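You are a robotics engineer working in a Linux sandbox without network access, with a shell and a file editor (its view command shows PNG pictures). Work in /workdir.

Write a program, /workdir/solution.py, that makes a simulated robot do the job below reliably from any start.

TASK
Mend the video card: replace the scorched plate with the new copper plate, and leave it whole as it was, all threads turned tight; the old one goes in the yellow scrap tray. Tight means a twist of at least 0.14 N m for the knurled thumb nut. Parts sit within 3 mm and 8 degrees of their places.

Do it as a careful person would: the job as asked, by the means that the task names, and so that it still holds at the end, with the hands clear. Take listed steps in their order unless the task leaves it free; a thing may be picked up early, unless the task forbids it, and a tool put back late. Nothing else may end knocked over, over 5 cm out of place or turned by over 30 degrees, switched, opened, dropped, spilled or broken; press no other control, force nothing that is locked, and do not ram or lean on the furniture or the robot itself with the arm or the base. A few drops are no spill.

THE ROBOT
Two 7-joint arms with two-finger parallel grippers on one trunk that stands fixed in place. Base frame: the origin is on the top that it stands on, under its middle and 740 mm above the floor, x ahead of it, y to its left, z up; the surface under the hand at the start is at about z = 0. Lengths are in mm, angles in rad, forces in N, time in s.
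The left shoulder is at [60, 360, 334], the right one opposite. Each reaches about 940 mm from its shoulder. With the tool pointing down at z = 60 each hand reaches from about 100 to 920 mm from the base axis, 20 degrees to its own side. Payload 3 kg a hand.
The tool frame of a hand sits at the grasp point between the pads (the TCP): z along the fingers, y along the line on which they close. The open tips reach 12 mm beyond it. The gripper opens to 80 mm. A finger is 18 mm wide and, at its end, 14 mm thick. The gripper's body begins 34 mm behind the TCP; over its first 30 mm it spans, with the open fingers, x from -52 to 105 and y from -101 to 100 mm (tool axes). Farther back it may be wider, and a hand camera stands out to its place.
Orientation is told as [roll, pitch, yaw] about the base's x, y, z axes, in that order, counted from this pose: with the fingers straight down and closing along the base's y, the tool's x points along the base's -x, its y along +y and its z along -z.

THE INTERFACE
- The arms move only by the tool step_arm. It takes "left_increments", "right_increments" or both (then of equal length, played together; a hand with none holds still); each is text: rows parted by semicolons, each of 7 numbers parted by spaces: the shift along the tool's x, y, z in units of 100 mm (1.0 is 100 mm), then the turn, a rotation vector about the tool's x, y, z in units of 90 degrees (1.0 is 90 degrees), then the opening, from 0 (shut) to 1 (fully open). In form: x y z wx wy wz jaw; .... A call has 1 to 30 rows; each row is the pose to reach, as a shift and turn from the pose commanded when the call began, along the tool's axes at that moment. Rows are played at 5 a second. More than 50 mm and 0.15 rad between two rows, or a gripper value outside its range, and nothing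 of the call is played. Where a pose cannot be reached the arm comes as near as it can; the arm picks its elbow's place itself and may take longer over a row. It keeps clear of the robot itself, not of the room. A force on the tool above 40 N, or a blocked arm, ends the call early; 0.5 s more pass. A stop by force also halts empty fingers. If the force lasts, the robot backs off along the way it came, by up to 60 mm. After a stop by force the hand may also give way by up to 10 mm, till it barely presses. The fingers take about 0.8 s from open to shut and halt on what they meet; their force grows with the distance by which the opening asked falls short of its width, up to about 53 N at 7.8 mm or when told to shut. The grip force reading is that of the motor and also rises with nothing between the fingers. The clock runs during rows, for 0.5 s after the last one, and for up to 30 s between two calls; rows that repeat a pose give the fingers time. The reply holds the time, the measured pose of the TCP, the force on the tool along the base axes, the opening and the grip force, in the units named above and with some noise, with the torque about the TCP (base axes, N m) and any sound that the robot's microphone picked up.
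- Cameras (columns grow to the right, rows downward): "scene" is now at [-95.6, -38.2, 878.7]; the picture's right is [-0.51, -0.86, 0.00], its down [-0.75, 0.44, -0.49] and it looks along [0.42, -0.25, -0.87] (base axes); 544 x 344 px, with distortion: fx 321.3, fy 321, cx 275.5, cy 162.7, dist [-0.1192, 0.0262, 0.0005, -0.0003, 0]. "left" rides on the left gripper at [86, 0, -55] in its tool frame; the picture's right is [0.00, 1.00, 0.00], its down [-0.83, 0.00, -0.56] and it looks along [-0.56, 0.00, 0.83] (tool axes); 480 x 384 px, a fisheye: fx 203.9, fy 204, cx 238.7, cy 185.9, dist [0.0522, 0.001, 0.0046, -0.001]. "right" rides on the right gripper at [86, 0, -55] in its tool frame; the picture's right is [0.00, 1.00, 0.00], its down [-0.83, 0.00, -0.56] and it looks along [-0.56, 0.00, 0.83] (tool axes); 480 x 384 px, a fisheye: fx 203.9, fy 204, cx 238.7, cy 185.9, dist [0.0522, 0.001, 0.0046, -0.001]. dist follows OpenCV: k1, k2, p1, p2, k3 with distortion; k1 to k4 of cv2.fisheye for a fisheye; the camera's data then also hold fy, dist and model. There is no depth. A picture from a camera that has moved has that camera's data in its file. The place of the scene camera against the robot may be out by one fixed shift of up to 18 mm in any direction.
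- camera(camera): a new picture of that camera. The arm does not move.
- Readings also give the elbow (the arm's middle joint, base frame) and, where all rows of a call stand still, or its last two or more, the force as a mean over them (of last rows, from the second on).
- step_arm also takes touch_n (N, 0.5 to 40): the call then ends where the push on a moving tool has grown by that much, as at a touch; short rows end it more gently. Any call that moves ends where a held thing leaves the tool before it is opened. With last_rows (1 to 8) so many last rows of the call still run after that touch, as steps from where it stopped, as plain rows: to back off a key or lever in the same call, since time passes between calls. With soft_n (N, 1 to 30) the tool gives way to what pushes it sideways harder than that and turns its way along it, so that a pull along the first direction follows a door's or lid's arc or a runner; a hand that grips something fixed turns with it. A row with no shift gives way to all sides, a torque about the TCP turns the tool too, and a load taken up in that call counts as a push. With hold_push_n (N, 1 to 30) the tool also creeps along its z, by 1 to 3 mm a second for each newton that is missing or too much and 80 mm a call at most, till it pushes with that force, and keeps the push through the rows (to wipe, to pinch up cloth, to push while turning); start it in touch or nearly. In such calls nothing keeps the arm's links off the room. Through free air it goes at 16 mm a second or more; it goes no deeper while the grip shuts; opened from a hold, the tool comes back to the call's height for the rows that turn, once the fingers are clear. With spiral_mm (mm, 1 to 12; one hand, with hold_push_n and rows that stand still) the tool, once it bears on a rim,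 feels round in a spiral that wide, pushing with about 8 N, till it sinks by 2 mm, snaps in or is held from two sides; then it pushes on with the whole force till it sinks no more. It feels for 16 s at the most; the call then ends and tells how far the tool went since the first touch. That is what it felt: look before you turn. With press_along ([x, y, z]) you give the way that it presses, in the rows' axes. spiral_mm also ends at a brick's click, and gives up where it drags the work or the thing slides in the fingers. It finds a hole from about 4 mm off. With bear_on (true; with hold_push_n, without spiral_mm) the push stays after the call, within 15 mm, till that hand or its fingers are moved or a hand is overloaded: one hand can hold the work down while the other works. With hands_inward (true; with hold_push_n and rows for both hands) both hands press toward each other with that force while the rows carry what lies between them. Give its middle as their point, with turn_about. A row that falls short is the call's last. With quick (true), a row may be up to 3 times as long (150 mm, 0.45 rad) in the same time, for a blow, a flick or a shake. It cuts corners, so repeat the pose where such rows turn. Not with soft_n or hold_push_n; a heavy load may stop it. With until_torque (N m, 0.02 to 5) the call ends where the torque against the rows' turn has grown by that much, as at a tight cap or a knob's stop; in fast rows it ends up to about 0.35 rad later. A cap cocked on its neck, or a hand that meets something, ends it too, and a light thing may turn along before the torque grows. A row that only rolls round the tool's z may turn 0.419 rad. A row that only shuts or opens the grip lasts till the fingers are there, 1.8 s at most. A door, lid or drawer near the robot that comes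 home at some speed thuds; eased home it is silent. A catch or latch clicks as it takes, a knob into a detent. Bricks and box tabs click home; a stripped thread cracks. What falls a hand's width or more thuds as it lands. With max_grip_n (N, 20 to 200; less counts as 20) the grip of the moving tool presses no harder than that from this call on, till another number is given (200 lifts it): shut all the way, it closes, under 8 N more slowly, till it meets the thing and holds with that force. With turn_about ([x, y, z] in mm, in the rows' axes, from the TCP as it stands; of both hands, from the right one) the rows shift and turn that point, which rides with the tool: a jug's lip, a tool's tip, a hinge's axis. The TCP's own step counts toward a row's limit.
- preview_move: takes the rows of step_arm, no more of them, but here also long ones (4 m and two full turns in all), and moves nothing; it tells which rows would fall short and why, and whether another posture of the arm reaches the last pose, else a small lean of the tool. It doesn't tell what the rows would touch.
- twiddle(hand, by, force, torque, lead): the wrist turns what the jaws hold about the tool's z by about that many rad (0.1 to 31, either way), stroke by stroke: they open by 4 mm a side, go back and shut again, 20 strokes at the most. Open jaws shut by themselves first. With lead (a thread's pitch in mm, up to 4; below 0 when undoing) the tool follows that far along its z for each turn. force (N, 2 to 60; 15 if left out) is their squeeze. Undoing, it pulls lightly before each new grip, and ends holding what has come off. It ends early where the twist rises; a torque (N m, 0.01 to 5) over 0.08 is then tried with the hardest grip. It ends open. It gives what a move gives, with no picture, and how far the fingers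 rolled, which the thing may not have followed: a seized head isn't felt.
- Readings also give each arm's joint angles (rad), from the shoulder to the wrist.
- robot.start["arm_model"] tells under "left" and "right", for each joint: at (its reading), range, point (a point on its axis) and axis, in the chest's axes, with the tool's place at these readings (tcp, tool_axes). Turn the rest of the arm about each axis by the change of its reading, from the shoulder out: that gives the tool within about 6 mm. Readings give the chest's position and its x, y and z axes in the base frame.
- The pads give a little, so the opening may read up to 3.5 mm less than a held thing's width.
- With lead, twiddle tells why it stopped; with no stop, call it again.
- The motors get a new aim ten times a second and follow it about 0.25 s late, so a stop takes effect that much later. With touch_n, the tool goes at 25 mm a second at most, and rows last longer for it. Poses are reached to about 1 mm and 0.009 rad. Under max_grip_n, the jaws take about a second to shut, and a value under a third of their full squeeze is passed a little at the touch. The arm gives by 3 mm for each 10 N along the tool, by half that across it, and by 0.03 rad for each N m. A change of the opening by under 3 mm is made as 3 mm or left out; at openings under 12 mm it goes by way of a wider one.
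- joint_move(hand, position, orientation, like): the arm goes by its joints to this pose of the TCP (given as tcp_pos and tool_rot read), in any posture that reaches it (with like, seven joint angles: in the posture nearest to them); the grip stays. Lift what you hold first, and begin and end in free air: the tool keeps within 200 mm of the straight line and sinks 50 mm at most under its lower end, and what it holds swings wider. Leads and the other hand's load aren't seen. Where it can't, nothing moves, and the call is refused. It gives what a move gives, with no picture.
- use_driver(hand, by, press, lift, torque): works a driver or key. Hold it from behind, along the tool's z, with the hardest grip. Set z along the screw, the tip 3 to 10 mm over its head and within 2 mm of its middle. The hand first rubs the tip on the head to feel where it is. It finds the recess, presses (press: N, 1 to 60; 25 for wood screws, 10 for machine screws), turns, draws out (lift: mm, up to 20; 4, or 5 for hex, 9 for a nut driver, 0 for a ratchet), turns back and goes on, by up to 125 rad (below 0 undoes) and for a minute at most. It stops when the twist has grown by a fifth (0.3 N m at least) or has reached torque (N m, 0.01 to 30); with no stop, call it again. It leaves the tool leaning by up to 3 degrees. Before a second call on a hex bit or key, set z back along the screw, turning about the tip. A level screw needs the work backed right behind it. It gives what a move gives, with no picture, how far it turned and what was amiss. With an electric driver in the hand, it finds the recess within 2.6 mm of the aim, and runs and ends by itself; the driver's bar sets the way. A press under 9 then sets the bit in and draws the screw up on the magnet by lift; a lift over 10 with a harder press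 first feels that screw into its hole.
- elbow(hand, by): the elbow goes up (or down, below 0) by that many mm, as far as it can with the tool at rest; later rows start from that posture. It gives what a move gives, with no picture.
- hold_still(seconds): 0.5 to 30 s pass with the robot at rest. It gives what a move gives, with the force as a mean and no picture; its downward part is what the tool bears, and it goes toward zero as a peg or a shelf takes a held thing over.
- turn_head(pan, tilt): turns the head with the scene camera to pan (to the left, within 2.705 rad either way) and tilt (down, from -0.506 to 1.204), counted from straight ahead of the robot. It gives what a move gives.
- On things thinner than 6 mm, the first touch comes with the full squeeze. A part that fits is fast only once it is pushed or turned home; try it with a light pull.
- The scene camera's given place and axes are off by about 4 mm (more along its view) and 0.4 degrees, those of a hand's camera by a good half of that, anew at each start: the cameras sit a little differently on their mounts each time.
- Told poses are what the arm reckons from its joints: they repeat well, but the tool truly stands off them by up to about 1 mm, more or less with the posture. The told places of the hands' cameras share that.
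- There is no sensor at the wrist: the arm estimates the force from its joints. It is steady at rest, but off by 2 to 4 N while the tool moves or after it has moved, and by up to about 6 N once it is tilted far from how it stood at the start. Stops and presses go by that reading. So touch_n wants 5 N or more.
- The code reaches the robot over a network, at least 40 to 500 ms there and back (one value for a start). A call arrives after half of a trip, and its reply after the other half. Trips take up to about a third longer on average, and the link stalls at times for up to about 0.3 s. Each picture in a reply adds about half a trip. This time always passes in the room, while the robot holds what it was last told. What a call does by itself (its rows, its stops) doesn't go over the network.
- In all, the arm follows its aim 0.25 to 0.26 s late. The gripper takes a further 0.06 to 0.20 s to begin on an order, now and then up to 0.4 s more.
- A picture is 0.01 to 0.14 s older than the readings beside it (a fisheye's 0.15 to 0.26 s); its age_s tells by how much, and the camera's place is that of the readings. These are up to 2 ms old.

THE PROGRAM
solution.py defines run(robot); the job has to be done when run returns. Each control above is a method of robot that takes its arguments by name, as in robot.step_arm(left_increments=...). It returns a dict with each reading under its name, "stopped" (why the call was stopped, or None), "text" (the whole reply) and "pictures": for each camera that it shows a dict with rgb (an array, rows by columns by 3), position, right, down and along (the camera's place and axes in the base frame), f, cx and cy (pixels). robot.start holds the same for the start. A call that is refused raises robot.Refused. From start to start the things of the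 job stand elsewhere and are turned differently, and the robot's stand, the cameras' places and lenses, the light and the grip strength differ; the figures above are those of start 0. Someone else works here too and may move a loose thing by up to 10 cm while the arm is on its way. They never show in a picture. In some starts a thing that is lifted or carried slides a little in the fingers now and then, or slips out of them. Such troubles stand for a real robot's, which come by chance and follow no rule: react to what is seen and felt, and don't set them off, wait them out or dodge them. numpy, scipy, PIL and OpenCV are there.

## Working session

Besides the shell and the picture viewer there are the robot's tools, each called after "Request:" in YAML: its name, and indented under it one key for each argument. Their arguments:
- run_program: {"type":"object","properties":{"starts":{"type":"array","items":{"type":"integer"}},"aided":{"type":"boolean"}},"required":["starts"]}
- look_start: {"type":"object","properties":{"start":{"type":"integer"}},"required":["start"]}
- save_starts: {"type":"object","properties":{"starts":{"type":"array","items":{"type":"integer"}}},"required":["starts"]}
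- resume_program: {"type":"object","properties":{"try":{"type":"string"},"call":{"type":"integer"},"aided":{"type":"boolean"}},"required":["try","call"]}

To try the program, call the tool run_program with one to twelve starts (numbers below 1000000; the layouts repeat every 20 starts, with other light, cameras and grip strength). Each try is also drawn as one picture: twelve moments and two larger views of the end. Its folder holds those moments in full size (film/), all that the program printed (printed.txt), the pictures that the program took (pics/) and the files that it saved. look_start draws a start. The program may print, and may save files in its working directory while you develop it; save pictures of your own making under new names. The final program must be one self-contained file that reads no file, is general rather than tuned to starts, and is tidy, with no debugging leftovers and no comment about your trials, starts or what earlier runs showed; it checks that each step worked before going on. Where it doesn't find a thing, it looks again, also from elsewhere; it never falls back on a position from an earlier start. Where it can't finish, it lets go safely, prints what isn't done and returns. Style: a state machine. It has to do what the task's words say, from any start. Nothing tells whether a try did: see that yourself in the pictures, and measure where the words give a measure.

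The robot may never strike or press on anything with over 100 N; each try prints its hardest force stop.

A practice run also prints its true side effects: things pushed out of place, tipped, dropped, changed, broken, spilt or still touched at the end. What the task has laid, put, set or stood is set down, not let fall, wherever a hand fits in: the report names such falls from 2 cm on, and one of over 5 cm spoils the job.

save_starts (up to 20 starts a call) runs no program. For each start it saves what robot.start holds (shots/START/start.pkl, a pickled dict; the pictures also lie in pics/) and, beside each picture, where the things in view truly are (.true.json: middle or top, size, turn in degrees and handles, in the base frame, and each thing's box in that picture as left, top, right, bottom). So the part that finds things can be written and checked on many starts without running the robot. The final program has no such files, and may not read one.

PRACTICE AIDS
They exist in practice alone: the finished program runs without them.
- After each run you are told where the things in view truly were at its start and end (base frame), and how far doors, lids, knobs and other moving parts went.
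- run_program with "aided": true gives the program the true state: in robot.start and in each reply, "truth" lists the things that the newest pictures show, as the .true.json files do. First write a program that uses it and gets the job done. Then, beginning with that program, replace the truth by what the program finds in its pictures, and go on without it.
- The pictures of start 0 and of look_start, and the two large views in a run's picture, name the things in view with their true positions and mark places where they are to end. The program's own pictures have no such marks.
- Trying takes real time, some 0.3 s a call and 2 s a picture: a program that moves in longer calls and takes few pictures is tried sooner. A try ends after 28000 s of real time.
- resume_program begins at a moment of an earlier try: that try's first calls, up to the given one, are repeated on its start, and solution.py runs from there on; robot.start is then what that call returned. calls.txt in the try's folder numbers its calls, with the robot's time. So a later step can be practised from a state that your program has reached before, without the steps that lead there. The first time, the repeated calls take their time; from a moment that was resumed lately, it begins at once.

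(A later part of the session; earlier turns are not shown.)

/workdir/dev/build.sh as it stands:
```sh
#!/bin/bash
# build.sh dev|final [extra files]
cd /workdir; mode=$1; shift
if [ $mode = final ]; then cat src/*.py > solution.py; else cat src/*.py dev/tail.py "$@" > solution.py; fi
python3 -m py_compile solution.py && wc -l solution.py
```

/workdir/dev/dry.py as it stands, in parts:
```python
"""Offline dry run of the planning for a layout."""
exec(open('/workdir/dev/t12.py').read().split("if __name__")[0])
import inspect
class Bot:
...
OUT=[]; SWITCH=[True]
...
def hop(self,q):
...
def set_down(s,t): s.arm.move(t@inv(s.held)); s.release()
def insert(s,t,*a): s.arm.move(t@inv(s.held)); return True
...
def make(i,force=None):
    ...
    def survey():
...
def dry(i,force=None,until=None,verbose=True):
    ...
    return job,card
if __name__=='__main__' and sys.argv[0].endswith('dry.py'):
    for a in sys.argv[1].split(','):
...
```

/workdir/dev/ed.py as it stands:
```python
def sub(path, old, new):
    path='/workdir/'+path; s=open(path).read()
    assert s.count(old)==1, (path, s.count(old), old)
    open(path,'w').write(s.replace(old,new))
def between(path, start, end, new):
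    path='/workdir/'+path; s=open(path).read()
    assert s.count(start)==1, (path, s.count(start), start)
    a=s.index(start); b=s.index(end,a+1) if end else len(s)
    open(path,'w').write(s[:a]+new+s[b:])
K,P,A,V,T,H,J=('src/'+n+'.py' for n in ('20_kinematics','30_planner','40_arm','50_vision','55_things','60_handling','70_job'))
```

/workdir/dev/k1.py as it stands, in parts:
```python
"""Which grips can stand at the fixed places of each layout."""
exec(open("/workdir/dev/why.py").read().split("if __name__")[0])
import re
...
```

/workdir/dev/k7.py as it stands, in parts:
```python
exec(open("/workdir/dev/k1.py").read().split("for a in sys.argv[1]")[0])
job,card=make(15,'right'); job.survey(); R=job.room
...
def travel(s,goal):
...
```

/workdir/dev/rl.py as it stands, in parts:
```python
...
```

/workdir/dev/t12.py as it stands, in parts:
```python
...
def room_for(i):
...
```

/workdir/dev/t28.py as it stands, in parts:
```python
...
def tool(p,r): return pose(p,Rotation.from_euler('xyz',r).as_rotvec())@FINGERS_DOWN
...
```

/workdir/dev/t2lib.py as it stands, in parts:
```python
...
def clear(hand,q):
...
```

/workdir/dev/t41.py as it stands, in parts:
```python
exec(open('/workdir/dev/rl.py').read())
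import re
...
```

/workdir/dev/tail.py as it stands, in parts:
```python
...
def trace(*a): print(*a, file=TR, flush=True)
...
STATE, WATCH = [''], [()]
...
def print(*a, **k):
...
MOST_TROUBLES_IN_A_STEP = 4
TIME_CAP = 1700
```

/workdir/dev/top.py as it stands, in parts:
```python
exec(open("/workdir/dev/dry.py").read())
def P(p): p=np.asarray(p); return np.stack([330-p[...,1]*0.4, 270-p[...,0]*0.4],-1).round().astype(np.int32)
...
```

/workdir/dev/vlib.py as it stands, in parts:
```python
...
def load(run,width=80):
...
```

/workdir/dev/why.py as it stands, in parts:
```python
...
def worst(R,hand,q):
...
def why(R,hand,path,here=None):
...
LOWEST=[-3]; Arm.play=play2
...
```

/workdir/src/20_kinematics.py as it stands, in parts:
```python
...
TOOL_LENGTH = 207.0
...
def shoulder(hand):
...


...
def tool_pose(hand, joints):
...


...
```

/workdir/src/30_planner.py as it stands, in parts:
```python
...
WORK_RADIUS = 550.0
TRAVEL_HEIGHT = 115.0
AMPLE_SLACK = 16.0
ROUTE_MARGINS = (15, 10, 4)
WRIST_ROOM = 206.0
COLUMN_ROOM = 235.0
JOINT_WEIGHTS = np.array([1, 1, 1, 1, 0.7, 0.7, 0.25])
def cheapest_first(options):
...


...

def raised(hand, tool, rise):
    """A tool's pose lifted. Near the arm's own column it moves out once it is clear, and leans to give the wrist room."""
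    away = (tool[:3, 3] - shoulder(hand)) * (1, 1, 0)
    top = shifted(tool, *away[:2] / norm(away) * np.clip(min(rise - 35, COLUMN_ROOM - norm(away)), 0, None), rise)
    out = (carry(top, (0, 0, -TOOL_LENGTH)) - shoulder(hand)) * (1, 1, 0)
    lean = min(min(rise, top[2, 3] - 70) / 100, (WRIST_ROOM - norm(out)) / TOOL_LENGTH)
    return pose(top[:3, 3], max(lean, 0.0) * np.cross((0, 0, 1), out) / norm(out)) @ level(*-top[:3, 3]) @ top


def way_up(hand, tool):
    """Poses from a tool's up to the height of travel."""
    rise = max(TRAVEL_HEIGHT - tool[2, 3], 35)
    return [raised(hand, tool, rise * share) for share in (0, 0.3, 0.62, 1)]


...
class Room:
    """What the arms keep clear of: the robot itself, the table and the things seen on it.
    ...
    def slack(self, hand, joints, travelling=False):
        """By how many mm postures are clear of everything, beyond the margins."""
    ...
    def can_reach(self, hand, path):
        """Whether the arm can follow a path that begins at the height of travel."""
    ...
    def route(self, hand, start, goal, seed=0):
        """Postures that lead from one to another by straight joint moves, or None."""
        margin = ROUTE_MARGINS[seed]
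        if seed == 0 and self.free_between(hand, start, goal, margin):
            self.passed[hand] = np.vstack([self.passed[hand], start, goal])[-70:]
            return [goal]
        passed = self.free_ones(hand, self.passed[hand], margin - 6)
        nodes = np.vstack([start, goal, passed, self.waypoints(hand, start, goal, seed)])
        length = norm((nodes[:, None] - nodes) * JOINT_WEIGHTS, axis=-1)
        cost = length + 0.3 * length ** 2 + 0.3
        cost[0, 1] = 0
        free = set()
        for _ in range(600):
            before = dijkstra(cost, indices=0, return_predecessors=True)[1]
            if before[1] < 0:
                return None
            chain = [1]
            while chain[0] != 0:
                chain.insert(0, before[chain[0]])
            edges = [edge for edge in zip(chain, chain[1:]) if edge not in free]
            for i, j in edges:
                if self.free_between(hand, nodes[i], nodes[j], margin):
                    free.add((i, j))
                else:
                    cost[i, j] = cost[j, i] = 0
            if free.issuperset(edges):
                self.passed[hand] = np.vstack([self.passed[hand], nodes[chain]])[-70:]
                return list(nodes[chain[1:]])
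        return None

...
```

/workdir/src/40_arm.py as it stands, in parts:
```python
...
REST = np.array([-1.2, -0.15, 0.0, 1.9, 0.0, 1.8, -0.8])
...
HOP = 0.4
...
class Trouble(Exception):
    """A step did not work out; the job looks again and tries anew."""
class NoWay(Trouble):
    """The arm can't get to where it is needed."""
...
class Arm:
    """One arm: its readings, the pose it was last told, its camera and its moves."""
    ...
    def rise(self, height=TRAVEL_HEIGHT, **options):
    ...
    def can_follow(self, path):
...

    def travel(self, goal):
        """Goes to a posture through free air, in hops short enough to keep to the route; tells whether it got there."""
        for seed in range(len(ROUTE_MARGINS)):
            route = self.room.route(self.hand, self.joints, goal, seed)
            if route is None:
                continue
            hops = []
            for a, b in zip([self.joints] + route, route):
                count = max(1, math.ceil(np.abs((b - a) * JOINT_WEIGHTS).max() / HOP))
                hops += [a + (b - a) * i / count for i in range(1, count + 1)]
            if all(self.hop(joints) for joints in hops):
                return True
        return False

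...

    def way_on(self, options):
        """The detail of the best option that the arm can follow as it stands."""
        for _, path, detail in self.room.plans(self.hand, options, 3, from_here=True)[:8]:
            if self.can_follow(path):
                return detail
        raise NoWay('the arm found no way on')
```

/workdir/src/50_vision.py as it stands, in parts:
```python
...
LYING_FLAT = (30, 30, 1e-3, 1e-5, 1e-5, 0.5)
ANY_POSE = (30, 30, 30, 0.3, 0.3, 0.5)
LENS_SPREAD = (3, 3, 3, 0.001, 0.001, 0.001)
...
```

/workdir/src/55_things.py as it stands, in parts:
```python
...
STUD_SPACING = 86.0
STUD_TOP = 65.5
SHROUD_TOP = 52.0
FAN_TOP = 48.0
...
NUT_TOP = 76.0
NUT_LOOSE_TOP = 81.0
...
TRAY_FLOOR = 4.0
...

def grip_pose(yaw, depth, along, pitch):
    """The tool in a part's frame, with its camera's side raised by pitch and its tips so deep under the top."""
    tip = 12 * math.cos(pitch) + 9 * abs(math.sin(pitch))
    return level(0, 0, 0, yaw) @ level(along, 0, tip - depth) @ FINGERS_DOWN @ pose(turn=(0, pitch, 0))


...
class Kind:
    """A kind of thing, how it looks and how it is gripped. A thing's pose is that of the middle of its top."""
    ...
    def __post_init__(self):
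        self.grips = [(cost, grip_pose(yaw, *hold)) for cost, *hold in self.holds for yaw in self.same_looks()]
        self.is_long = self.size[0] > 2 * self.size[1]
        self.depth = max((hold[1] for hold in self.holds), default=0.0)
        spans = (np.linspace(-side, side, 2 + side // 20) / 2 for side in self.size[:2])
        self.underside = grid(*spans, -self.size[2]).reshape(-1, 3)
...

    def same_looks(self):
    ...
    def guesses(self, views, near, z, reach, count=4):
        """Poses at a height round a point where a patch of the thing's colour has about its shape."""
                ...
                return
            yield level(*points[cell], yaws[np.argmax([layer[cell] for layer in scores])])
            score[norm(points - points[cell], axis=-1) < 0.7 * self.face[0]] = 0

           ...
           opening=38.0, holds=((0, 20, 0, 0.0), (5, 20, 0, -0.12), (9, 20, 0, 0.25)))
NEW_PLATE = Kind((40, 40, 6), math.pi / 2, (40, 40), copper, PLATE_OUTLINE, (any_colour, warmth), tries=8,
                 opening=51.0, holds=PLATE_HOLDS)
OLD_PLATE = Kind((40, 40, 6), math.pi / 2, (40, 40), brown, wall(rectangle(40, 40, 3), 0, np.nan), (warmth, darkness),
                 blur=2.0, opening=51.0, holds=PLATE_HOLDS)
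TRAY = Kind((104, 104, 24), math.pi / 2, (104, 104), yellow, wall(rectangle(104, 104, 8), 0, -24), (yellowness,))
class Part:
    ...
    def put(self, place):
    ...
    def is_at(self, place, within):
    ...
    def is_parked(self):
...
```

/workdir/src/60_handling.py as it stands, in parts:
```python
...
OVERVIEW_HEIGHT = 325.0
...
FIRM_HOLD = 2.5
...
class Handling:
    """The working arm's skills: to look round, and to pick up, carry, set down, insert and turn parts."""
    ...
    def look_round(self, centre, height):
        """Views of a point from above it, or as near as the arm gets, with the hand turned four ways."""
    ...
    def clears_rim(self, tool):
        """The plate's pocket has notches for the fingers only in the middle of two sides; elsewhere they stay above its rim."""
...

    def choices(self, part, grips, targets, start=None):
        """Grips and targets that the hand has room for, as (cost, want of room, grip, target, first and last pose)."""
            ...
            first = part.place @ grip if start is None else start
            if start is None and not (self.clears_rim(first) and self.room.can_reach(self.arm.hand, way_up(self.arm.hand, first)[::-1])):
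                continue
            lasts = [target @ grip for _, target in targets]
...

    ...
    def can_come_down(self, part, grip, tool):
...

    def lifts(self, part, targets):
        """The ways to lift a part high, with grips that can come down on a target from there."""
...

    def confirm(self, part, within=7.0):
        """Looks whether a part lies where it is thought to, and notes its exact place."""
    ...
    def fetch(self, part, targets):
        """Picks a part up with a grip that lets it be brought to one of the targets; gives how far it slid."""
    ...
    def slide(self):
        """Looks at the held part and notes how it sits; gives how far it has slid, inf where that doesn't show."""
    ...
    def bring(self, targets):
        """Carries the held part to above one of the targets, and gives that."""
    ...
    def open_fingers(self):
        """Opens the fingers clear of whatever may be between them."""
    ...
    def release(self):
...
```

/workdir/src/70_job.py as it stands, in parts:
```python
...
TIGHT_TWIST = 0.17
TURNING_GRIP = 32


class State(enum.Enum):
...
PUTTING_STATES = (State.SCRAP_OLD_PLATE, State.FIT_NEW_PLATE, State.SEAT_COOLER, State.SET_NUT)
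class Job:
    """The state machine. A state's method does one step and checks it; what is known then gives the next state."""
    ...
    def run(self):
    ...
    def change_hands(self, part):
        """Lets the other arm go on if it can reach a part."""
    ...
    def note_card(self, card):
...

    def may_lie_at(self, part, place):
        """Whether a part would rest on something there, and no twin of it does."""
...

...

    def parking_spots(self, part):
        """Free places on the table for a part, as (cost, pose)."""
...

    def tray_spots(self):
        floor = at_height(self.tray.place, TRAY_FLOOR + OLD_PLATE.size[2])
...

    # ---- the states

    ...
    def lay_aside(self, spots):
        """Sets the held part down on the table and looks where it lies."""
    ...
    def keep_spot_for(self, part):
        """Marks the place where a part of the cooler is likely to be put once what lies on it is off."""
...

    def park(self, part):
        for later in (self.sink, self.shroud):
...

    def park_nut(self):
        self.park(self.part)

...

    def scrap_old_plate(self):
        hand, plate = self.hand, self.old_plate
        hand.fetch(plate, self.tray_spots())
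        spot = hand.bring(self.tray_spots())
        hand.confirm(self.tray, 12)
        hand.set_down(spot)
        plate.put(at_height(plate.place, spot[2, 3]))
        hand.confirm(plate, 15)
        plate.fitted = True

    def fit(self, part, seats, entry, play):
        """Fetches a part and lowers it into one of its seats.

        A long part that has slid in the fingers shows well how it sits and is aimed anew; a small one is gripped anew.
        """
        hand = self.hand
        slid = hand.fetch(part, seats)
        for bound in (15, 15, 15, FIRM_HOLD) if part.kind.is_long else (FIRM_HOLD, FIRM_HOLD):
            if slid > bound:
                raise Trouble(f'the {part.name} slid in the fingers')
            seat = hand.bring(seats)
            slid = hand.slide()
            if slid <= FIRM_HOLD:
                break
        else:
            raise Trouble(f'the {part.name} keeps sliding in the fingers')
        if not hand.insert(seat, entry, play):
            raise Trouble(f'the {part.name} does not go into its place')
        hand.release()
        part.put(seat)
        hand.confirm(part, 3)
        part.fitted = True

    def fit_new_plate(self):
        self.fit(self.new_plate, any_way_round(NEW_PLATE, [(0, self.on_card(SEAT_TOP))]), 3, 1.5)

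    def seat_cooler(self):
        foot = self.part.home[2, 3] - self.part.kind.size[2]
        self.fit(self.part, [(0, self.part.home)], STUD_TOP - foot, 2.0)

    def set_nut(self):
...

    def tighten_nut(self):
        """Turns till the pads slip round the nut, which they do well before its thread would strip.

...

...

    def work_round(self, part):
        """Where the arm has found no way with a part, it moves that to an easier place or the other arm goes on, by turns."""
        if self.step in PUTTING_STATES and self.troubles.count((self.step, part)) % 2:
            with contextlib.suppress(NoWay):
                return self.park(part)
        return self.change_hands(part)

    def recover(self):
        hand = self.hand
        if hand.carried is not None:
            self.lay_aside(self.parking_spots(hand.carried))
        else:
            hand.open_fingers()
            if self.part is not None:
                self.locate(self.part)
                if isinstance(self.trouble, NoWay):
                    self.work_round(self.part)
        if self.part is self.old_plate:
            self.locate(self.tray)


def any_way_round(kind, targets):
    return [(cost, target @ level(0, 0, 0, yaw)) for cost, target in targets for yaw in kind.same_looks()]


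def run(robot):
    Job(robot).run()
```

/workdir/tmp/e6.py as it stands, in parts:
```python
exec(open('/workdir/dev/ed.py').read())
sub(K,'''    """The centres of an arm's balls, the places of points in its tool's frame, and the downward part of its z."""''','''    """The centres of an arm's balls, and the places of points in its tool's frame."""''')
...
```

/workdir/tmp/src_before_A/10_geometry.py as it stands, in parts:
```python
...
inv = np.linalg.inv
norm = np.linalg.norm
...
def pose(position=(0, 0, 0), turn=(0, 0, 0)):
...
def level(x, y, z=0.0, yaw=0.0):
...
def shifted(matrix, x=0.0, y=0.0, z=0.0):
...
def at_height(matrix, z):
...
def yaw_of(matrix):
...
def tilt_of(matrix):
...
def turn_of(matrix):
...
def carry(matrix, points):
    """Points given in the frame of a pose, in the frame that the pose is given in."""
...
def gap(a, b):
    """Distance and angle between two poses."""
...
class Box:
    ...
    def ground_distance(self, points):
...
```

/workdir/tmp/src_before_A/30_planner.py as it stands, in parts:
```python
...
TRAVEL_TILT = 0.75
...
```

View /workdir/tmp/m.png

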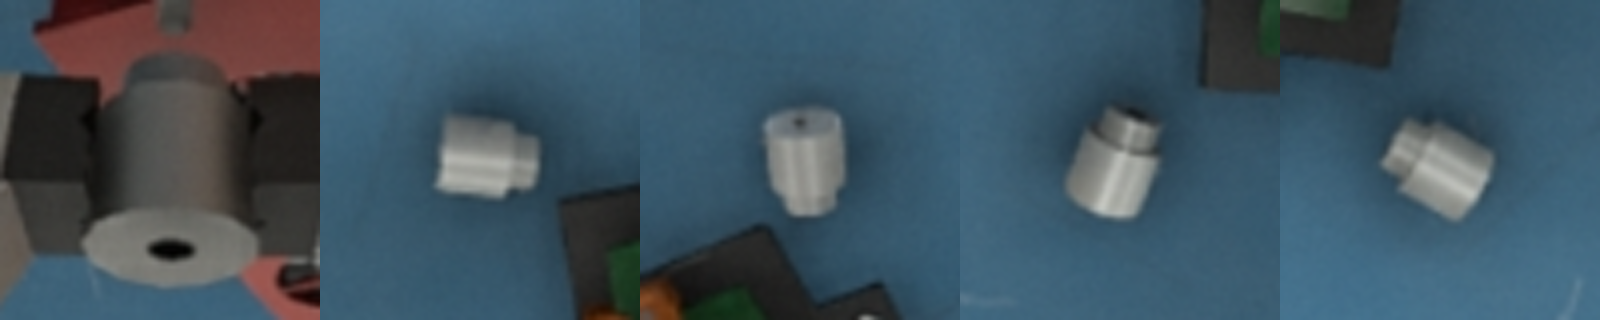

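```bash
cd /workdir; cut -c1-200 tmp/d15.txt; cp -r src tmp/src_before_B; python3 - <<'EOF'
exec(open('/workdir/dev/ed.py').read())
# raised: straighten a steep tool
between(P,"def raised(hand, tool, rise):","def way_up(",'''def leaned(tool, towards, angle):
    """A tool's pose turned about its grasp point so that its back moves towards a level direction."""
    axis = np.cross((0, 0, 1), towards)
    return pose(tool[:3, 3], max(angle, 0.0) * axis / max(norm(axis), 1e-9)) @ level(*-tool[:3, 3]) @ tool


def raised(hand, tool, rise):
    """A tool's pose lifted, and righted if it lies very flat.

    Near the arm's own column it moves out once it is clear, and leans to give the wrist room.
    """
    away = (tool[:3, 3] - shoulder(hand)) * (1, 1, 0)
    top = shifted(tool, *away[:2] / norm(away) * np.clip(min(rise - 35, COLUMN_ROOM - norm(away)), 0, None), rise)
    top = leaned(top, top[:3, 2], (tilt_of(top) - TRAVEL_TILT) * np.clip(rise / 35, 0, 1))
    out = (carry(top, (0, 0, -TOOL_LENGTH)) - shoulder(hand)) * (1, 1, 0)
    return leaned(top, out, min(min(rise, top[2, 3] - 70) / 100, (WRIST_ROOM - norm(out)) / TOOL_LENGTH))


''')
sub(P,"TRAVEL_HEIGHT = 115.0\n","TRAVEL_HEIGHT = 115.0\nTRAVEL_TILT = 0.68\n")
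sub(T,'''def grip_pose(yaw''','''def lying_nut_outline():
    """The knob and its narrower collar as they show from above, with the nut's axis along x."""
    rows = []
    for radius, end, xs in ((10.0, 9, np.arange(-8, 9, 2)), (6.6, -15, (-14, -12.5, -11))):
        rows += [(x, side * radius, 0, side, 0.22 * radius, -0.22 * radius) for x in xs for side in (-1, 1)]
        for angle in np.linspace(-0.6, 0.6, 6):
            height = radius * math.cos(angle)
            rows.append((end, radius * math.sin(angle), np.sign(end), 0, height, -height))
    return np.array(rows + [(-9, y, -1, 0, 4, -4) for y in (-9, -8.3, 8.3, 9)])


def grip_pose(yaw''')
sub(T,"""        self.grips = [(cost, grip_pose(yaw, *hold)) for cost, *hold in self.holds for yaw in self.same_looks()]
""","""        yaws = sorted({*self.same_looks().round(6), round(math.pi, 6)})
        self.grips = [(cost, grip_pose(yaw, *hold)) for cost, *hold in self.holds for yaw in yaws]
""")
sub(T,"""NEW_PLATE = Kind(""","""# A lying nut's pose is that of the middle of its knob. A slanting grip lets the hand stand it up on its stud.
LYING_NUT = Kind((30, 20, 9.25), 2 * math.pi, (20, 18), pale, lying_nut_outline(), (whiteness, any_colour), sure=0.6,
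                 lean=1.9, opening=38.0,
                 holds=((0, 7, 0, 0.0), (1, 7, 1, 0.3), (2, 7, 2.5, 0.72), (4, 7, 2.5, 0.62), (8, 7, -1.5, -0.42)))
KNOB_IN_NUT = pose((0, 0, -9), (0, -math.pi / 2, 0))
NEW_PLATE = Kind(""")
sub(T,"""            yield level(*points[cell], yaws[np.argmax([layer[cell] for layer in scores])])
""","""            yaw = yaws[np.argmax([layer[cell] for layer in scores])]
            for turn in np.arange(8) * math.pi / 4 if self.period > math.pi else (0,):
                yield level(*points[cell], yaw + turn)
""")
sub(V,"ANY_POSE = ","LEVEL_ANYWHERE = (30, 30, 30, 1e-5, 1e-5, 0.5)\nANY_POSE = ")
between(J,"    def may_lie_at(self, part, place):","    def parking_spots(self, part):",'''    def may_lie_at(self, part, kind, place):
        """Whether a part would rest on something there, and no twin of it does."""
        points = carry(place, kind.body)
        under = max(solid.top * (solid.ground_distance(points).min() < 3)
                    for name, solid in self.room.low.items() if name != part.name)
        taken = part in self.nuts and any(nut.is_at(place, 18) for nut in self.nuts if nut is not part)
        return -5 < points[:, 2].min() < under + 8 and not taken

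    def sightings(self, part, views, near, reach):
        """The kinds and poses in which views show a part round a pose, the likeliest first.

        It is taken to lie flat at a height that is known unless another pose fits clearly better.
        """
        fits = []
        for kind in (NUT, LYING_NUT) if part in self.nuts else (part.kind,):
            starts = [near, level(*near[:3, 3], yaw_of(near))]
            for z in {round(near[2, 3]), kind.size[2], kind.size[2] + BOARD_TOP, round(part.home[2, 3])}:
                starts += kind.guesses(views, near[:3, 3], z, reach)
            for start, (spread, doubt) in itertools.product(starts, RESTS):
                place, quality = kind.fit(views, start, spread)
                if quality > kind.sure and self.may_lie_at(part, kind, place):
                    fits.append((doubt + 0.1 * gap(place, near)[0] / reach - quality, kind, place))
        fits = cheapest_first(fits)
        return [(kind, place) for i, (_, kind, place) in enumerate(fits)
                if all(gap(place, better)[0] > 30 for *_, better in fits[:i])]

    def likely_places(self, part):
        """Where a part was last, then where it shows from high up."""
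        yield part.place
        for centre in (part.place, self.card):
            views = self.hand.look_round(centre[:2, 3], OVERVIEW_HEIGHT)
            yield from [place for _, place in self.sightings(part, views, part.place, 400)[:3]]

    def locate(self, part):
        """Looks for a part till it shows from near."""
        for near in self.likely_places(part):
            for kind, found in self.sightings(part, self.hand.look_round(near[:2, 3], 150), near, 70)[:1]:
                place = min((way for _, way in any_way_round(kind, [(0, found)])), key=lambda way: gap(way, part.place)[1])
                if kind is NUT and norm(place[:2, 3] - part.home[:2, 3]) < 4:
                    place = at_height(part.home, np.clip(place[2, 3], NUT_TOP, NUT_LOOSE_TOP))
                part.kind = kind
                part.put(place if tilt_of(place) > 0.12 else level(*place[:3, 3], yaw_of(place)))
                return
        raise Trouble(f'the {part.name} is not to be seen')

''')
sub(J,"TURNING_GRIP = 32\n","TURNING_GRIP = 32\nRESTS = ((LYING_FLAT, 0.0), (LEVEL_ANYWHERE, 0.05), (ANY_POSE, 0.12))  # with the doubt about each\n")
sub(T,"STUD_TOP = 65.5\n","BOARD_TOP = 12.0\nSTUD_TOP = 65.5\n")
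EOF
cat > dev/s1.py <<'EOF'
"""sightings on logged pictures: s1.py RUN part "[idx]" x,y,z reach"""
exec(open('/workdir/dev/rl.py').read().split("if __name__")[0])
exec(open('/workdir/dev/dry.py').read().split("OUT=[]")[0])
def rep(m): return np.r_[m[:3, 3], np.degrees(turn_of(m))].round(2)
def job_for(run):
    i=int(run.split('start')[1])%20; room,card,L=room_for(i); job=Job(Bot(i)); job.note_card(card); return job
if __name__=='__main__' and sys.argv[0].endswith('s1.py'):
    job=job_for(sys.argv[1]); VV=views(sys.argv[1]); vs=[VV[i] for i in eval(sys.argv[3])]
    part=eval('job.'+sys.argv[2]); near=level(*eval(sys.argv[4])); t=time.time()
    _fit=Kind.fit; F=[]
    def fit(s,*a,**k): r=_fit(s,*a,**k); F.append((round(r[1],2),s.size,rep(r[0]))); return r
    Kind.fit=fit
    for kind,place in job.sightings(part,vs,near,float(sys.argv[5])): print(kind.size,rep(place))
    print(len(F),'fits %.0fs'%(time.time()-t))
    seen=[]
    for f in sorted(F,key=lambda f:-f[0]):
        if all(norm(f[2]-s[2])>4 for s in seen): seen.append(f); print('   ',*f)
        if len(seen)>7: break
    print([(t['name'],t['centre'],t['yaw'],t['tilt']) for t in vs[0].truth if part.name.split()[-1] in t['name']])
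EOF
export OMP_NUM_THREADS=1; python3 dev/s1.py 029_start59 "nuts[0]" "[11,12,13,14]" "270,-167,76,0" 70;  python3 dev/s1.py 029_start59 "nuts[0]" "[15,16,17,18]" "270,-167,76,0" 400
```

```text
15 right SURVEY F- hops 24 slack 1 11s {'right': -3.9, 'left': -4.6} low views 3 
15 right UNDO_NUT0 F- hops 4 slack 9 2s stroke -0.8 tilt 0.25 
15 right PARK_NUT0 F- hops 0 slack 9 12s [  75. -105.   30.]
15 right UNDO_NUT1 F- hops 4 slack 3 15s stroke -1.6 tilt 0.00 
15 right PARK_NUT1 F- hops 0 slack -1000 2s SHORT ['set_jaw', 'release', 'set_down', 'lay_aside'] 0/3 [ 216. -209.   16.] [-2.36 -0.29  2.86  2.8  -2.29 -0.1  -1.91] SHORT ['move', 'hover', 'rise', 'r
15 right PARK_COOLER F- hops 5 slack 2 6s [-180.  105.    0.]
15 right PARK_COOLER F- hops 9 slack 2 10s [ 255. -240.    0.]
15 right SCRAP_OLD_PLATE n hops 13 slack 11 9s HIGH 
15 right FIT_NEW_PLATE F- hops 9 slack 6 10s HIGH 
15 right SEAT_COOLER F- hops 13 slack 6 5s HIGH 
15 right SEAT_COOLER F- hops 16 slack 2 24s HIGH 
15 right SET_NUT1 F- hops 3 slack 0 15s 
15 right TIGHTEN_NUT1 F+ hops 12 slack 12 28s stroke 0.8 tilt 0.00 
(30, 20, 9.25) [ 258.2  -164.91    9.25   -0.     -0.    -20.34]
333 fits 47s
    0.91 (30, 20, 9.25) [ 258.19 -164.9     9.22   -0.     -0.    -20.38]
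    0.9 (30, 20, 9.25) [ 258.27 -164.79    9.57   -8.59   -0.76  -20.04]
    0.89 (30, 20, 9.25) [ 258.23 -164.84    9.49   -4.46   -1.2   -20.29]
    0.65 (30, 20, 9.25) [ 258.8  -164.97    9.35    3.01    7.42  159.8 ]
    0.64 (30, 20, 9.25) [ 258.88 -165.14    9.17    0.     -0.    159.54]
    0.63 (30, 20, 9.25) [ 258.92 -165.03    9.46    1.54   16.26  157.58]
    0.59 (30, 20, 9.25) [ 254.5  -162.63    8.75    9.86   18.43  139.82]
    0.59 (30, 20, 9.25) [ 254.51 -162.57    9.15    0.      0.    138.75]
[('knurled thumb nut', [195.0, 56.0, 64.0], -90.0, 0), ('knurled thumb nut', [257.0, -163.0, 9.0], 70.0, 90)]
(30, 20, 9.25) [ 258.38 -164.85    9.25    0.     -0.    -21.16]
336 fits 44s
    1.0 (20, 20, 24) [152.7  212.93  72.1  -25.1  -22.35  -0.1 ]
    0.96 (20, 20, 24) [193.68  55.89  76.     0.     0.    -0.  ]
    0.93 (30, 20, 9.25) [ 258.57 -164.78   10.89  -28.14    1.49  -21.78]
    0.93 (30, 20, 9.25) [ 258.38 -164.85    9.25    0.     -0.    -21.16]
    0.93 (30, 20, 9.25) [ 258.53 -164.88    9.45   31.55   -7.38  -20.91]
    0.91 (30, 20, 9.25) [ 258.52 -164.61    8.6     3.89   -0.96  -21.09]
    0.9 (30, 20, 9.25) [572.42  31.59  73.03  -0.65  19.67 -83.78]
    0.86 (20, 20, 24) [ 434.83 -194.5     6.35    4.94   63.06    0.5 ]
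[('knurled thumb nut', [195.0, 56.0, 64.0], -90.0, 0), ('knurled thumb nut', [257.0, -163.0, 9.0], 70.0, 90)]
```

```bash
cd /workdir; tail -3 tmp/d15.txt | cut -c1-200; pkill -f dev/dry.py; python3 - <<'EOF'
exec(open('/workdir/dev/ed.py').read())
between(J,"    def tray_spots(self):","    # ---- the states",'''    def seats(self, part):
        """The poses in which a part is where it has to end, as (cost, pose)."""
        if part is self.old_plate:
            floor = at_height(self.tray.place, TRAY_FLOOR + OLD_PLATE.size[2])
            return any_way_round(OLD_PLATE, [(0, floor), (2, floor @ level(0, 0, 0, math.pi / 4))])
        if part is self.new_plate:
            return any_way_round(NEW_PLATE, [(0, self.old_plate.home)])
        if part in self.nuts:
            seats = any_way_round(NUT, [(0, at_height(part.home, NUT_LOOSE_TOP))])
            return [(cost, seat @ KNOB_IN_NUT) for cost, seat in seats] if part.kind is LYING_NUT else seats
        return [(0, part.home)]

''')
between(J,"    def park(self, part):","    def park_nut(self):",'''    def park(self, part, suits=lambda spot: True):
        for later in (self.sink, self.shroud):
            if later is not part and not later.is_parked() and 'kept for the ' + later.name not in self.room.low:
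                self.keep_spot_for(later)
        self.room.low.pop('kept for the ' + part.name, None)
        spots = [(cost, spot) for cost, spot in self.parking_spots(part) if suits(spot)]
        if self.hand.carried is None:
            self.hand.fetch(part, spots)
        self.lay_aside(spots)

''')
between(J,"    def scrap_old_plate(self):","    def tighten_nut(self):",'''    def scrap_old_plate(self):
        hand, plate = self.hand, self.old_plate
        hand.fetch(plate, self.seats(plate))
        spot = hand.bring(self.seats(plate))
        hand.confirm(self.tray, 12)
        hand.set_down(spot)
        plate.put(at_height(plate.place, spot[2, 3]))
        hand.confirm(plate, 15)
        plate.fitted = True

    def fit(self, part, entry, play):
        """Fetches a part and lowers it into a seat that begins so high above its end.

        A long part that has slid in the fingers shows well how it sits and is aimed anew; a small one is gripped anew.
        """
        hand, seats = self.hand, self.seats(part)
        slid = hand.fetch(part, seats)
        for _ in range(4):
            if slid > (LONGEST_SLIDE if part.kind.is_long else FIRM_HOLD):
                raise Trouble(f'the {part.name} slid in the fingers')
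            seat = hand.bring(seats)
            slid = hand.slide()
            if slid <= FIRM_HOLD:
                break
        else:
            raise Trouble(f'the {part.name} keeps sliding in the fingers')
        if not hand.insert(seat, entry, play):
            raise Trouble(f'the {part.name} does not go into its place')
        hand.release()
        if part.kind is LYING_NUT:
            part.kind = NUT
            part.put(seat @ inv(KNOB_IN_NUT))
            self.locate(part)
        else:
            part.put(seat)
            hand.confirm(part, 3)
        part.fitted = True

    def fit_new_plate(self):
        self.fit(self.new_plate, 3, 1.5)

    def seat_cooler(self):
        foot = self.part.home[2, 3] - self.part.kind.size[2]
        self.fit(self.part, STUD_TOP - foot, 2.0)

    def set_nut(self):
        self.fit(self.part, STUD_TOP + NUT.size[2] - NUT_LOOSE_TOP, 3.5)

''')
between(J,"    def work_round(self, part):","def any_way_round(",'''    def work_round(self, part):
        """Where the arm has found no way with a part, it moves that to an easier place or the other arm goes on, by turns."""
        if self.step in PUTTING_STATES and self.troubles.count((self.step, part)) % 2:
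            with contextlib.suppress(NoWay):
                grips = self.hand.grips_for(part, self.seats(part))
                return self.park(part, lambda spot: any(self.hand.can_take(spot @ grip) for grip in grips))
        return self.change_hands(part)

    def lies_in_tray(self, part):
        corners = carry(inv(self.tray.place) @ part.place, part.kind.body)
        return np.abs(corners[:, :2]).max() < TRAY.size[0] / 2 and corners[:, 2].max() < 0

    def recover(self):
        hand, part = self.hand, self.part
        if hand.carried is not None:
            self.lay_aside(self.parking_spots(hand.carried))
        else:
            hand.open_fingers()
            if part is not None:
                self.locate(part)
        if part is self.old_plate:
            self.locate(self.tray)
            part.fitted = self.lies_in_tray(part)
        if part is not None and isinstance(self.trouble, NoWay):
            self.work_round(part)


''')
sub(J,"TURNING_GRIP = 32\n","TURNING_GRIP = 32\nLONGEST_SLIDE = 15.0\n")
sub(H,"""            if start is None and not (self.clears_rim(first) and self.room.can_reach(self.arm.hand, way_up(self.arm.hand, first)[::-1])):
""","""            if start is None and not self.can_take(first):
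""")
sub(H,"""    def choices(self""","""    def can_take(self, tool):
        return self.clears_rim(tool) and self.room.can_reach(self.arm.hand, way_up(self.arm.hand, tool)[::-1])

    def choices(self""")
sub(H,"""    def lifts(self""",'''    def grips_for(self, part, targets):
        """The grips with which a part can come down on one of the targets."""
        return [grip for _, grip in part.kind.grips
                if any(self.clears_rim(target @ grip) and self.can_come_down(part, grip, target @ grip) for _, target in targets)]

    def lifts(self''')
EOF
cat > dev/k8.py <<'EOF'
"""Dry run of setting a lying nut: k8.py layouts"""
exec(open("/workdir/dev/why.py").read().split("if __name__")[0])
LOWEST[0]=-9; Job.locate=lambda s,p:None
for a in sys.argv[1].split(','):
  i=int(a.rstrip('lr')); job,card=make(i,{'l':'left','r':'right'}.get(a[-1])); job.survey(); R=job.room; q0=job.arm.joints.copy()
  rng=np.random.default_rng(i)
  for k in range(int(sys.argv[2])):
    nut=job.nuts[k%2]; other_nut=job.nuts[1-k%2]; other_nut.kind=NUT; other_nut.put(other_nut.home)
    nut.kind=NUT; nut.put(nut.home); spots=cheapest_first(job.parking_spots(nut)); spot=spots[12*rng.integers(6)][1]
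    nut.kind=LYING_NUT; nut.put(level(*spot[:2,3],9.25,rng.uniform(0,6.28))); job.part=nut; job.step=State.SET_NUT; job.troubles=[]; job.hand.carried=None
    job.arm.hop(q0); t0=time.time(); OUT.clear(); res=[rep(nut.place)[[0,1,5]].round()]; G=[]
    _lift=Handling.lift
    job.hand.lift=lambda part,grip:(G.append('%+.2f/%d'%(grip[0,2]*-1,grip[0,0]>0)),_lift(job.hand,part,grip))[1]
    for attempt in range(3):
        try: job.set_nut(); res.append('OK'); break
        except Trouble as e:
            res.append(str(e)); job.troubles.append((job.step,nut))
            if job.hand.carried is not None: res.append('carried'); break
            for arm in job.arms.values(): arm.calibrated=True
            job.work_round(nut); res.append((job.arm.hand,rep(nut.place)[[0,1,5]].round()))
    try: res.append(job.hand.look_round(card[:3,3],150) and 'left it')
    except Trouble as e: res.append('trapped')
    print(i,job.arm.hand,*res,G,[o[:30] for o in OUT if 'low' not in o],'%.0fs'%(time.time()-t0),flush=True)
EOF
export OMP_NUM_THREADS=1; (timeout 560 python3 dev/k8.py 19,4,11 4 > tmp/a.txt 2>&1 &); timeout 560 python3 dev/k8.py 0,5,16l 4 2>&1 | cut -c1-220;  while pgrep -f dev/k8.py >/dev/null; do sleep 3; done; cut -c1-220 tmp/a.txt
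```

```text
15 right SEAT_COOLER F- hops 16 slack 2 24s HIGH 
15 right SET_NUT1 F- hops 3 slack 0 15s 
15 right TIGHTEN_NUT1 F+ hops 12 slack 12 28s stroke 0.8 tilt 0.00 
0 right [ 365. -130.   97.] OK left it ['+0.58/0'] [] 6s
0 right [ 365. -130.   15.] OK left it ['-0.00/1'] [] 5s
0 right [ 365. -370.  -67.] OK left it ['+0.41/1'] [] 5s
0 right [ 365. -190.  -32.] OK left it ['-0.00/1'] [] 5s
5 left [315. 100. -69.] OK left it ['+0.58/0'] [] 1s
5 left [ 315.  280. -175.] OK left it ['+0.41/1'] ['HIGH'] 7s
5 left [ 195. -140.   19.] OK left it ['-0.00/1'] [] 3s
5 left [315. 100. 138.] the arm found no way ('left', array([300., 100.,  30.])) OK left it ['-0.30/1', '+0.58/0'] ['HIGH', 'HIGH'] 18s
16 left [318. -50. 155.] OK left it ['-0.00/1'] [] 1s
16 left [ 243. -145.   34.] OK left it ['+0.66/0'] [] 2s
16 left [ 318.  -50. -136.] OK left it ['-0.00/1'] [] 2s
16 right [-160. -166.    8.] the arm found no way ('right', array([-160., -166.,    8.])) OK left it ['+0.41/1'] ['HIGH', 'HIGH', 'HIGH'] 413s
19 right [315.   0. -27.] OK left it ['+0.66/0'] [] 4s
19 left [315.   0.  99.] the arm found no way ('left', array([315.,   0.,  99.])) the arm found no way ('right', array([315.,   0.,  99.])) the arm found no way ('left', array([315.,   0.,  99.])) left it [] ['HIGH', 'HI
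19 left [375.  15. 112.] OK left it ['+0.58/0'] [] 7s
19 left [ 315.   30. -102.] the arm found no way ('left', array([375.,  15., -60.])) OK left it ['-0.66/1', '+0.41/1'] ['HIGH'] 14s
4 left [ 311.  459. -176.] OK left it ['+0.41/1'] [] 4s
4 left [449. 236.  -9.] OK left it ['-0.00/1'] ['HIGH'] 6s
4 left [ 279.  512. -141.] the arm found no way ('left', array([ 322.,  512., -135.])) OK left it ['-0.30/1', '+0.58/0'] ['HIGH'] 20s
4 left [428. 321. 135.] OK left it ['-0.00/1'] [] 3s
11 right [ 365. -470.  180.] OK left it ['-0.00/1'] [] 5s
11 right [ 245. -170. -144.] OK left it ['-0.00/1'] [] 9s
11 right [ 350. -350.   53.] the arm found no way ('right', array([ 365., -440.,   30.])) OK left it ['+0.30/0', '-0.00/1'] ['HIGH'] 21s
11 right [ 365. -440.  -26.] OK left it ['+0.58/0'] [] 6s
```

```bash
cd /workdir; python3 - <<'EOF'
exec(open('/workdir/dev/ed.py').read())
sub(T,"holds=((0, 7, 0, 0.0), (1, 7, 1, 0.3), (2, 7, 2.5, 0.72), (4, 7, 2.5, 0.62), (8, 7, -1.5, -0.42)))","holds=((0, 7, 2.5, 0.72), (2, 7, 2.5, 0.62), (6, 7, -1.5, -0.42), (10, 7, 1, 0.3), (14, 7, 0, 0.0)))")
EOF
cat > dev/k9.py <<'EOF'
exec(open("/workdir/dev/k1.py").read().split("for a in sys.argv[1]")[0])
import pickle
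job,card=make(15,'right'); job.survey(); R=job.room
job.nuts[0].put(card@level(75,-105,24)); job.nuts[1].put(shifted(job.nuts[1].home,z=5)); job.part=job.nuts[1]
job.arm.hop(np.array([0.46,-0.16,1.46,2.8,-2.71,-0.4,0.47]))
_route=Room.route
def route(s,hand,a,goal,seed=0):
    t=time.time(); r=_route(s,hand,a,goal,seed); print('route',seed,a,'->',goal,tool_pose('right',goal)[:3,3].round(),worst(R,'right',goal),r and len(r),'%.0fs'%(time.time()-t),flush=True)
    for q in r or []: print('      ',q,tool_pose('right',q)[:3,3].round(),worst(R,'right',q))
    return r
Room.route=route
job.tighten_nut(); job.arm.rise(); print(job.arm.joints,job.arm.tool[:3,3],worst(R,'right',job.arm.joints),R.slack('right',job.arm.joints,True))
job.arm.travel(REST)
EOF
export OMP_NUM_THREADS=1; timeout 560 python3 dev/k9.py | cut -c1-200
```

```text
route 0 [ 0.46 -0.16  1.46  2.8  -2.71 -0.4   0.47] -> [ 0.52  0.3   1.79  2.86  2.41 -0.45  0.51] [ -39. -179.  115.] own 12 None 9s
route 1 [ 0.46 -0.16  1.46  2.8  -2.71 -0.4   0.47] -> [ 0.52  0.3   1.79  2.86  2.41 -0.45  0.51] [ -39. -179.  115.] own 12 None 10s
route 2 [ 0.46 -0.16  1.46  2.8  -2.71 -0.4   0.47] -> [ 0.52  0.3   1.79  2.86  2.41 -0.45  0.51] [ -39. -179.  115.] own 12 5 6s
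       [ 0.64 -0.12  1.5   2.77 -2.78 -0.31  0.46] [ -86. -177.  111.] mast/L4 9
       [ 0.99  0.01  1.76  2.52 -2.77 -0.1   0.23] [-332. -241.  168.] q5 10
       [ 0.7   0.19  1.79  2.82 -0.74  0.42  0.81] [-251. -174.  116.] own 34
       [ 0.81  0.15  2.19  2.76  2.19 -0.17  0.59] [-252. -240.  140.] q4 48
       [ 0.52  0.3   1.79  2.86  2.41 -0.45  0.51] [ -39. -179.  115.] own 12
[ 0.51  0.26  1.78  2.85  2.49 -0.43  0.42] [ -39.17 -178.67  115.  ] mast/L4 6 6.253362550012483
route 0 [ 0.51  0.26  1.78  2.85  2.49 -0.43  0.42] -> [-1.2  -0.15  0.    1.9   0.    1.8  -0.8 ] [ 214. -757.  447.] straight 140 None 6s
route 1 [ 0.51  0.26  1.78  2.85  2.49 -0.43  0.42] -> [-1.2  -0.15  0.    1.9   0.    1.8  -0.8 ] [ 214. -757.  447.] straight 140 None 7s
route 2 [ 0.51  0.26  1.78  2.85  2.49 -0.43  0.42] -> [-1.2  -0.15  0.    1.9   0.    1.8  -0.8 ] [ 214. -757.  447.] straight 140 None 8s
```

```bash
cd /workdir; python3 - <<'EOF'
exec(open('/workdir/dev/ed.py').read())
sub(P,"""            self.passed[hand] = np.vstack([self.passed[hand], start, goal])[-70:]
            return [goal]
""","""            self.remember(hand, (start, goal))
            return [goal]
""")
sub(P,"self.passed[hand] = np.vstack([self.passed[hand], nodes[chain]])[-70:]","self.remember(hand, nodes[chain])")
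sub(P,"    def route(",'''    def remember(self, hand, postures):
        """Keeps the postures of a route as waypoints, so that a narrow way is found again."""
        for posture in postures:
            if not (np.abs(self.passed[hand] - posture).max(-1) < 0.03).any():
                self.passed[hand] = np.vstack([self.passed[hand], posture])

    def route(''')
between(A,"    def travel(self, goal):","    def way_on(",'''    def travel(self, goal, seeds=(0, 1, 2)):
        """Goes to a posture through free air, in hops short enough to keep to the route; tells whether it got there."""
        for seed in seeds:
            route = self.room.route(self.hand, self.joints, goal, seed)
            if route is None:
                continue
            hops = []
            for a, b in zip([self.joints] + route, route):
                count = max(1, math.ceil(np.abs((b - a) * JOINT_WEIGHTS).max() / HOP))
                hops += [a + (b - a) * i / count for i in range(1, count + 1)]
            if all(self.hop(joints) for joints in hops):
                return True
        return False

    def stand_by(self):
        self.rise()
        return self.travel(REST)

    def get_ready(self, options, wanted=6):
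        """Travels to the start of the best (cost, path, detail) option that it can follow; gives the detail.

        After one that fails it tries those in other postures first, and narrow routes last.
        """
        self.rise()
        plans, unreached = self.room.plans(self.hand, options, wanted), []
        for _ in range(min(6, len(plans))):
            posture, path, detail = plans.pop(0)
            if not self.travel(posture, seeds=(0, 1)):
                unreached.append((posture, path, detail))
            elif self.can_follow(path):
                return detail
            plans.sort(key=lambda plan: np.abs((plan[0] - posture) * JOINT_WEIGHTS).max() < 0.5)
        for posture, path, detail in unreached:
            if self.travel(posture, seeds=(2,)) and self.can_follow(path):
                return detail
        raise NoWay('the arm found no way')

''')
EOF
export OMP_NUM_THREADS=1; (timeout 2500 python3 dev/dry.py 15 v > tmp/d15.txt 2>&1 &); cat dev/x_rim.py | head -30; python3 - <<'EOF'
import pickle
for i in range(20):
    s=pickle.load(open(f'/workdir/shots/{i}/start.pkl','rb')); print(i,s['left_tcp_pos'],s['right_tcp_pos'])
print(s.keys())
EOF
```

```text
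def resumed(robot):
    global JOB
    spy = Spy(robot)
    start = dict(robot.start); start['pictures'] = {h: robot.camera(camera=h)['pictures'][h] for h in SIDE}
    spy.start = start
    JOB = Job(spy)
    return JOB

def run(robot):
    job = resumed(robot); room = job.room; arm = job.arm; hand = job.hand
    arm.lens_shift = np.array([0.52, 3.13, -3.6, -0.00405, 0.0007, 0.00237])
    job.note_card(level(245.6, -379.7, 0, -math.pi / 2))
    room.tall = leaflet_solids(level(528.89, -332.25, 0, math.radians(-78.5)) @ level(0, -96.5))
    job.sink.put(level(346, -375, 28, -math.pi / 2)); job.shroud.put(level(166, -119, 29, math.radians(-30)))
    for nut in job.nuts: room.low.pop(nut.name)
    WATCH[0] = ('scorched',)
    plate = job.old_plate; room.low.pop(plate.name)
    tool = plate.place @ grip_pose(1.5 * math.pi, 2.8, 0, 0.0)
    arm.get_ready([(0, way_up('right', tool)[::-1], None)])
    arm.hover(tool, 25, jaw=51 / 80, rest=2); arm.look()
    for along, pitch in ((0, 0), (-6, 0), (-11, 0), (6, 0), (11, 0), (0, -0.15), (-8, -0.15), (0, 0.15), (8, 0.15)):
        tool = plate.place @ grip_pose(1.5 * math.pi, 2.8, along, pitch)
        trace('== probe', along, pitch, tool[:3, 3], arm.can_follow([shifted(tool, z=10), tool]))
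        arm.move(shifted(tool, z=10), speed=40, rest=2)
        arm.lower(18, 6, speed=6)
        arm.move(shifted(tool, z=10), speed=30, rest=2)
    arm.look()
    pickle.dump(LOG, open('log.pkl', 'wb'))
0 [514.1, -37.6, 290.7] [402.8, -534.3, 350.0]
1 [549.5, -43.8, 282.6] [465.5, -522.3, 268.8]
2 [555.6, -34.6, 341.5] [370.3, -528.8, 289.4]
3 [602.9, -103.4, 300.1] [381.4, -525.5, 293.3]
4 [375.8, 461.7, 321.8] [556.8, 59.6, 307.8]
5 [620.3, 266.1, 359.3] [547.0, -287.7, 279.2]
6 [450.2, 498.9, 308.8] [645.4, 8.9, 323.6]
7 [613.0, 190.5, 363.7] [504.6, -183.5, 335.4]
8 [615.1, 189.1, 298.0] [579.8, -288.5, 313.8]
9 [402.1, 534.6, 373.1] [557.7, 48.3, 325.8]
10 [541.8, -10.0, 334.7] [305.7, -470.0, 354.7]
11 [552.7, -57.3, 330.8] [383.3, -444.9, 339.5]
12 [566.8, 251.8, 367.8] [490.0, -242.3, 309.2]
13 [546.7, -37.1, 330.0] [405.3, -445.7, 373.0]
14 [558.3, -42.0, 364.4] [68.7, -780.3, 290.0]
15 [523.4, -55.6, 357.0] [331.2, -504.4, 366.2]
16 [617.8, 50.3, 280.3] [434.5, -353.1, 362.0]
17 [601.4, -5.7, 266.8] [324.4, -467.0, 321.4]
18 [553.9, -82.8, 333.4] [452.5, -507.5, 373.2]
19 [633.6, -51.4, 269.6] [461.0, -507.4, 317.4]
dict_keys(['stopped', 'text', 'clock', 'left_tcp_pos', 'left_tool_rot', 'left_force', 'left_moment', 'left_grip_width', 'left_grip_force', 'left_joint angles', 'left_elbow', 'right_tcp_pos', 'right_tool_rot', 'right_force', 'right_moment', 'right_grip_width', 'right_grip_force', 'right_joint angles', 'right_elbow', 'chest position', 'chest axes', 'head pan, tilt', 'pictures', 'arm_model'])
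```

```bash
cd /workdir; sed -i 's/^TIME_CAP = 1700/TIME_CAP = 2200/' dev/tail.py; cat > dev/mkdrop.py <<'EOF'
"""Writes dev/x_drop.py: practice of the recovery, by opening the fingers on the way. mkdrop.py "{layout: (state, part, share)}" """
import pickle,sys
S={tuple(pickle.load(open(f'/workdir/shots/{i}/start.pkl','rb'))['left_tcp_pos']):v for i,v in eval(sys.argv[1]).items()}
open('/workdir/dev/x_drop.py','w').write('''
DROPS = %r
_play, _bring, ARMED, USED = Arm.play, Handling.bring, [None], []
def bring(self, targets):
    start = JOB.robot.start['left_tcp_pos']
    for key, (state, name, share) in DROPS.items():
        if norm(np.subtract(key, start)) < 1.5 and STATE[0] == state and name in self.carried.name and not USED: ARMED[0] = share
    try: return _bring(self, targets)
    finally: ARMED[0] = None
def play(self, rows, **o):
    if ARMED[0] is None or o or USED: return _play(self, rows, **o)
    k = int(ARMED[0] * (len(rows) - 2)); USED.append(1); trace('PRINT practice drop at row', k, 'of', len(rows))
    _play(self, rows[:k] + [(tool, min(1.0, (self.width + 16) / 80)) for tool, _ in rows[k:k + 3]])
    return False
Arm.play, Handling.bring = play, bring
''' % S)
EOF
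python3 dev/mkdrop.py "{0:('PARK_COOLER','sink',.5),1:('SEAT_COOLER','shroud',.8),2:('SCRAP_OLD_PLATE','plate',.05),3:('FIT_NEW_PLATE','plate',.7),5:('PARK_NUT','first',.7),7:('SET_NUT','second',.75),8:('SEAT_COOLER','sink',.5),12:('PARK_COOLER','shroud',.25),19:('PARK_NUT','first',0),4:('PARK_COOLER','sink',0)}"; dev/build.sh dev dev/x_drop.py
```

```text
2099 solution.py
```

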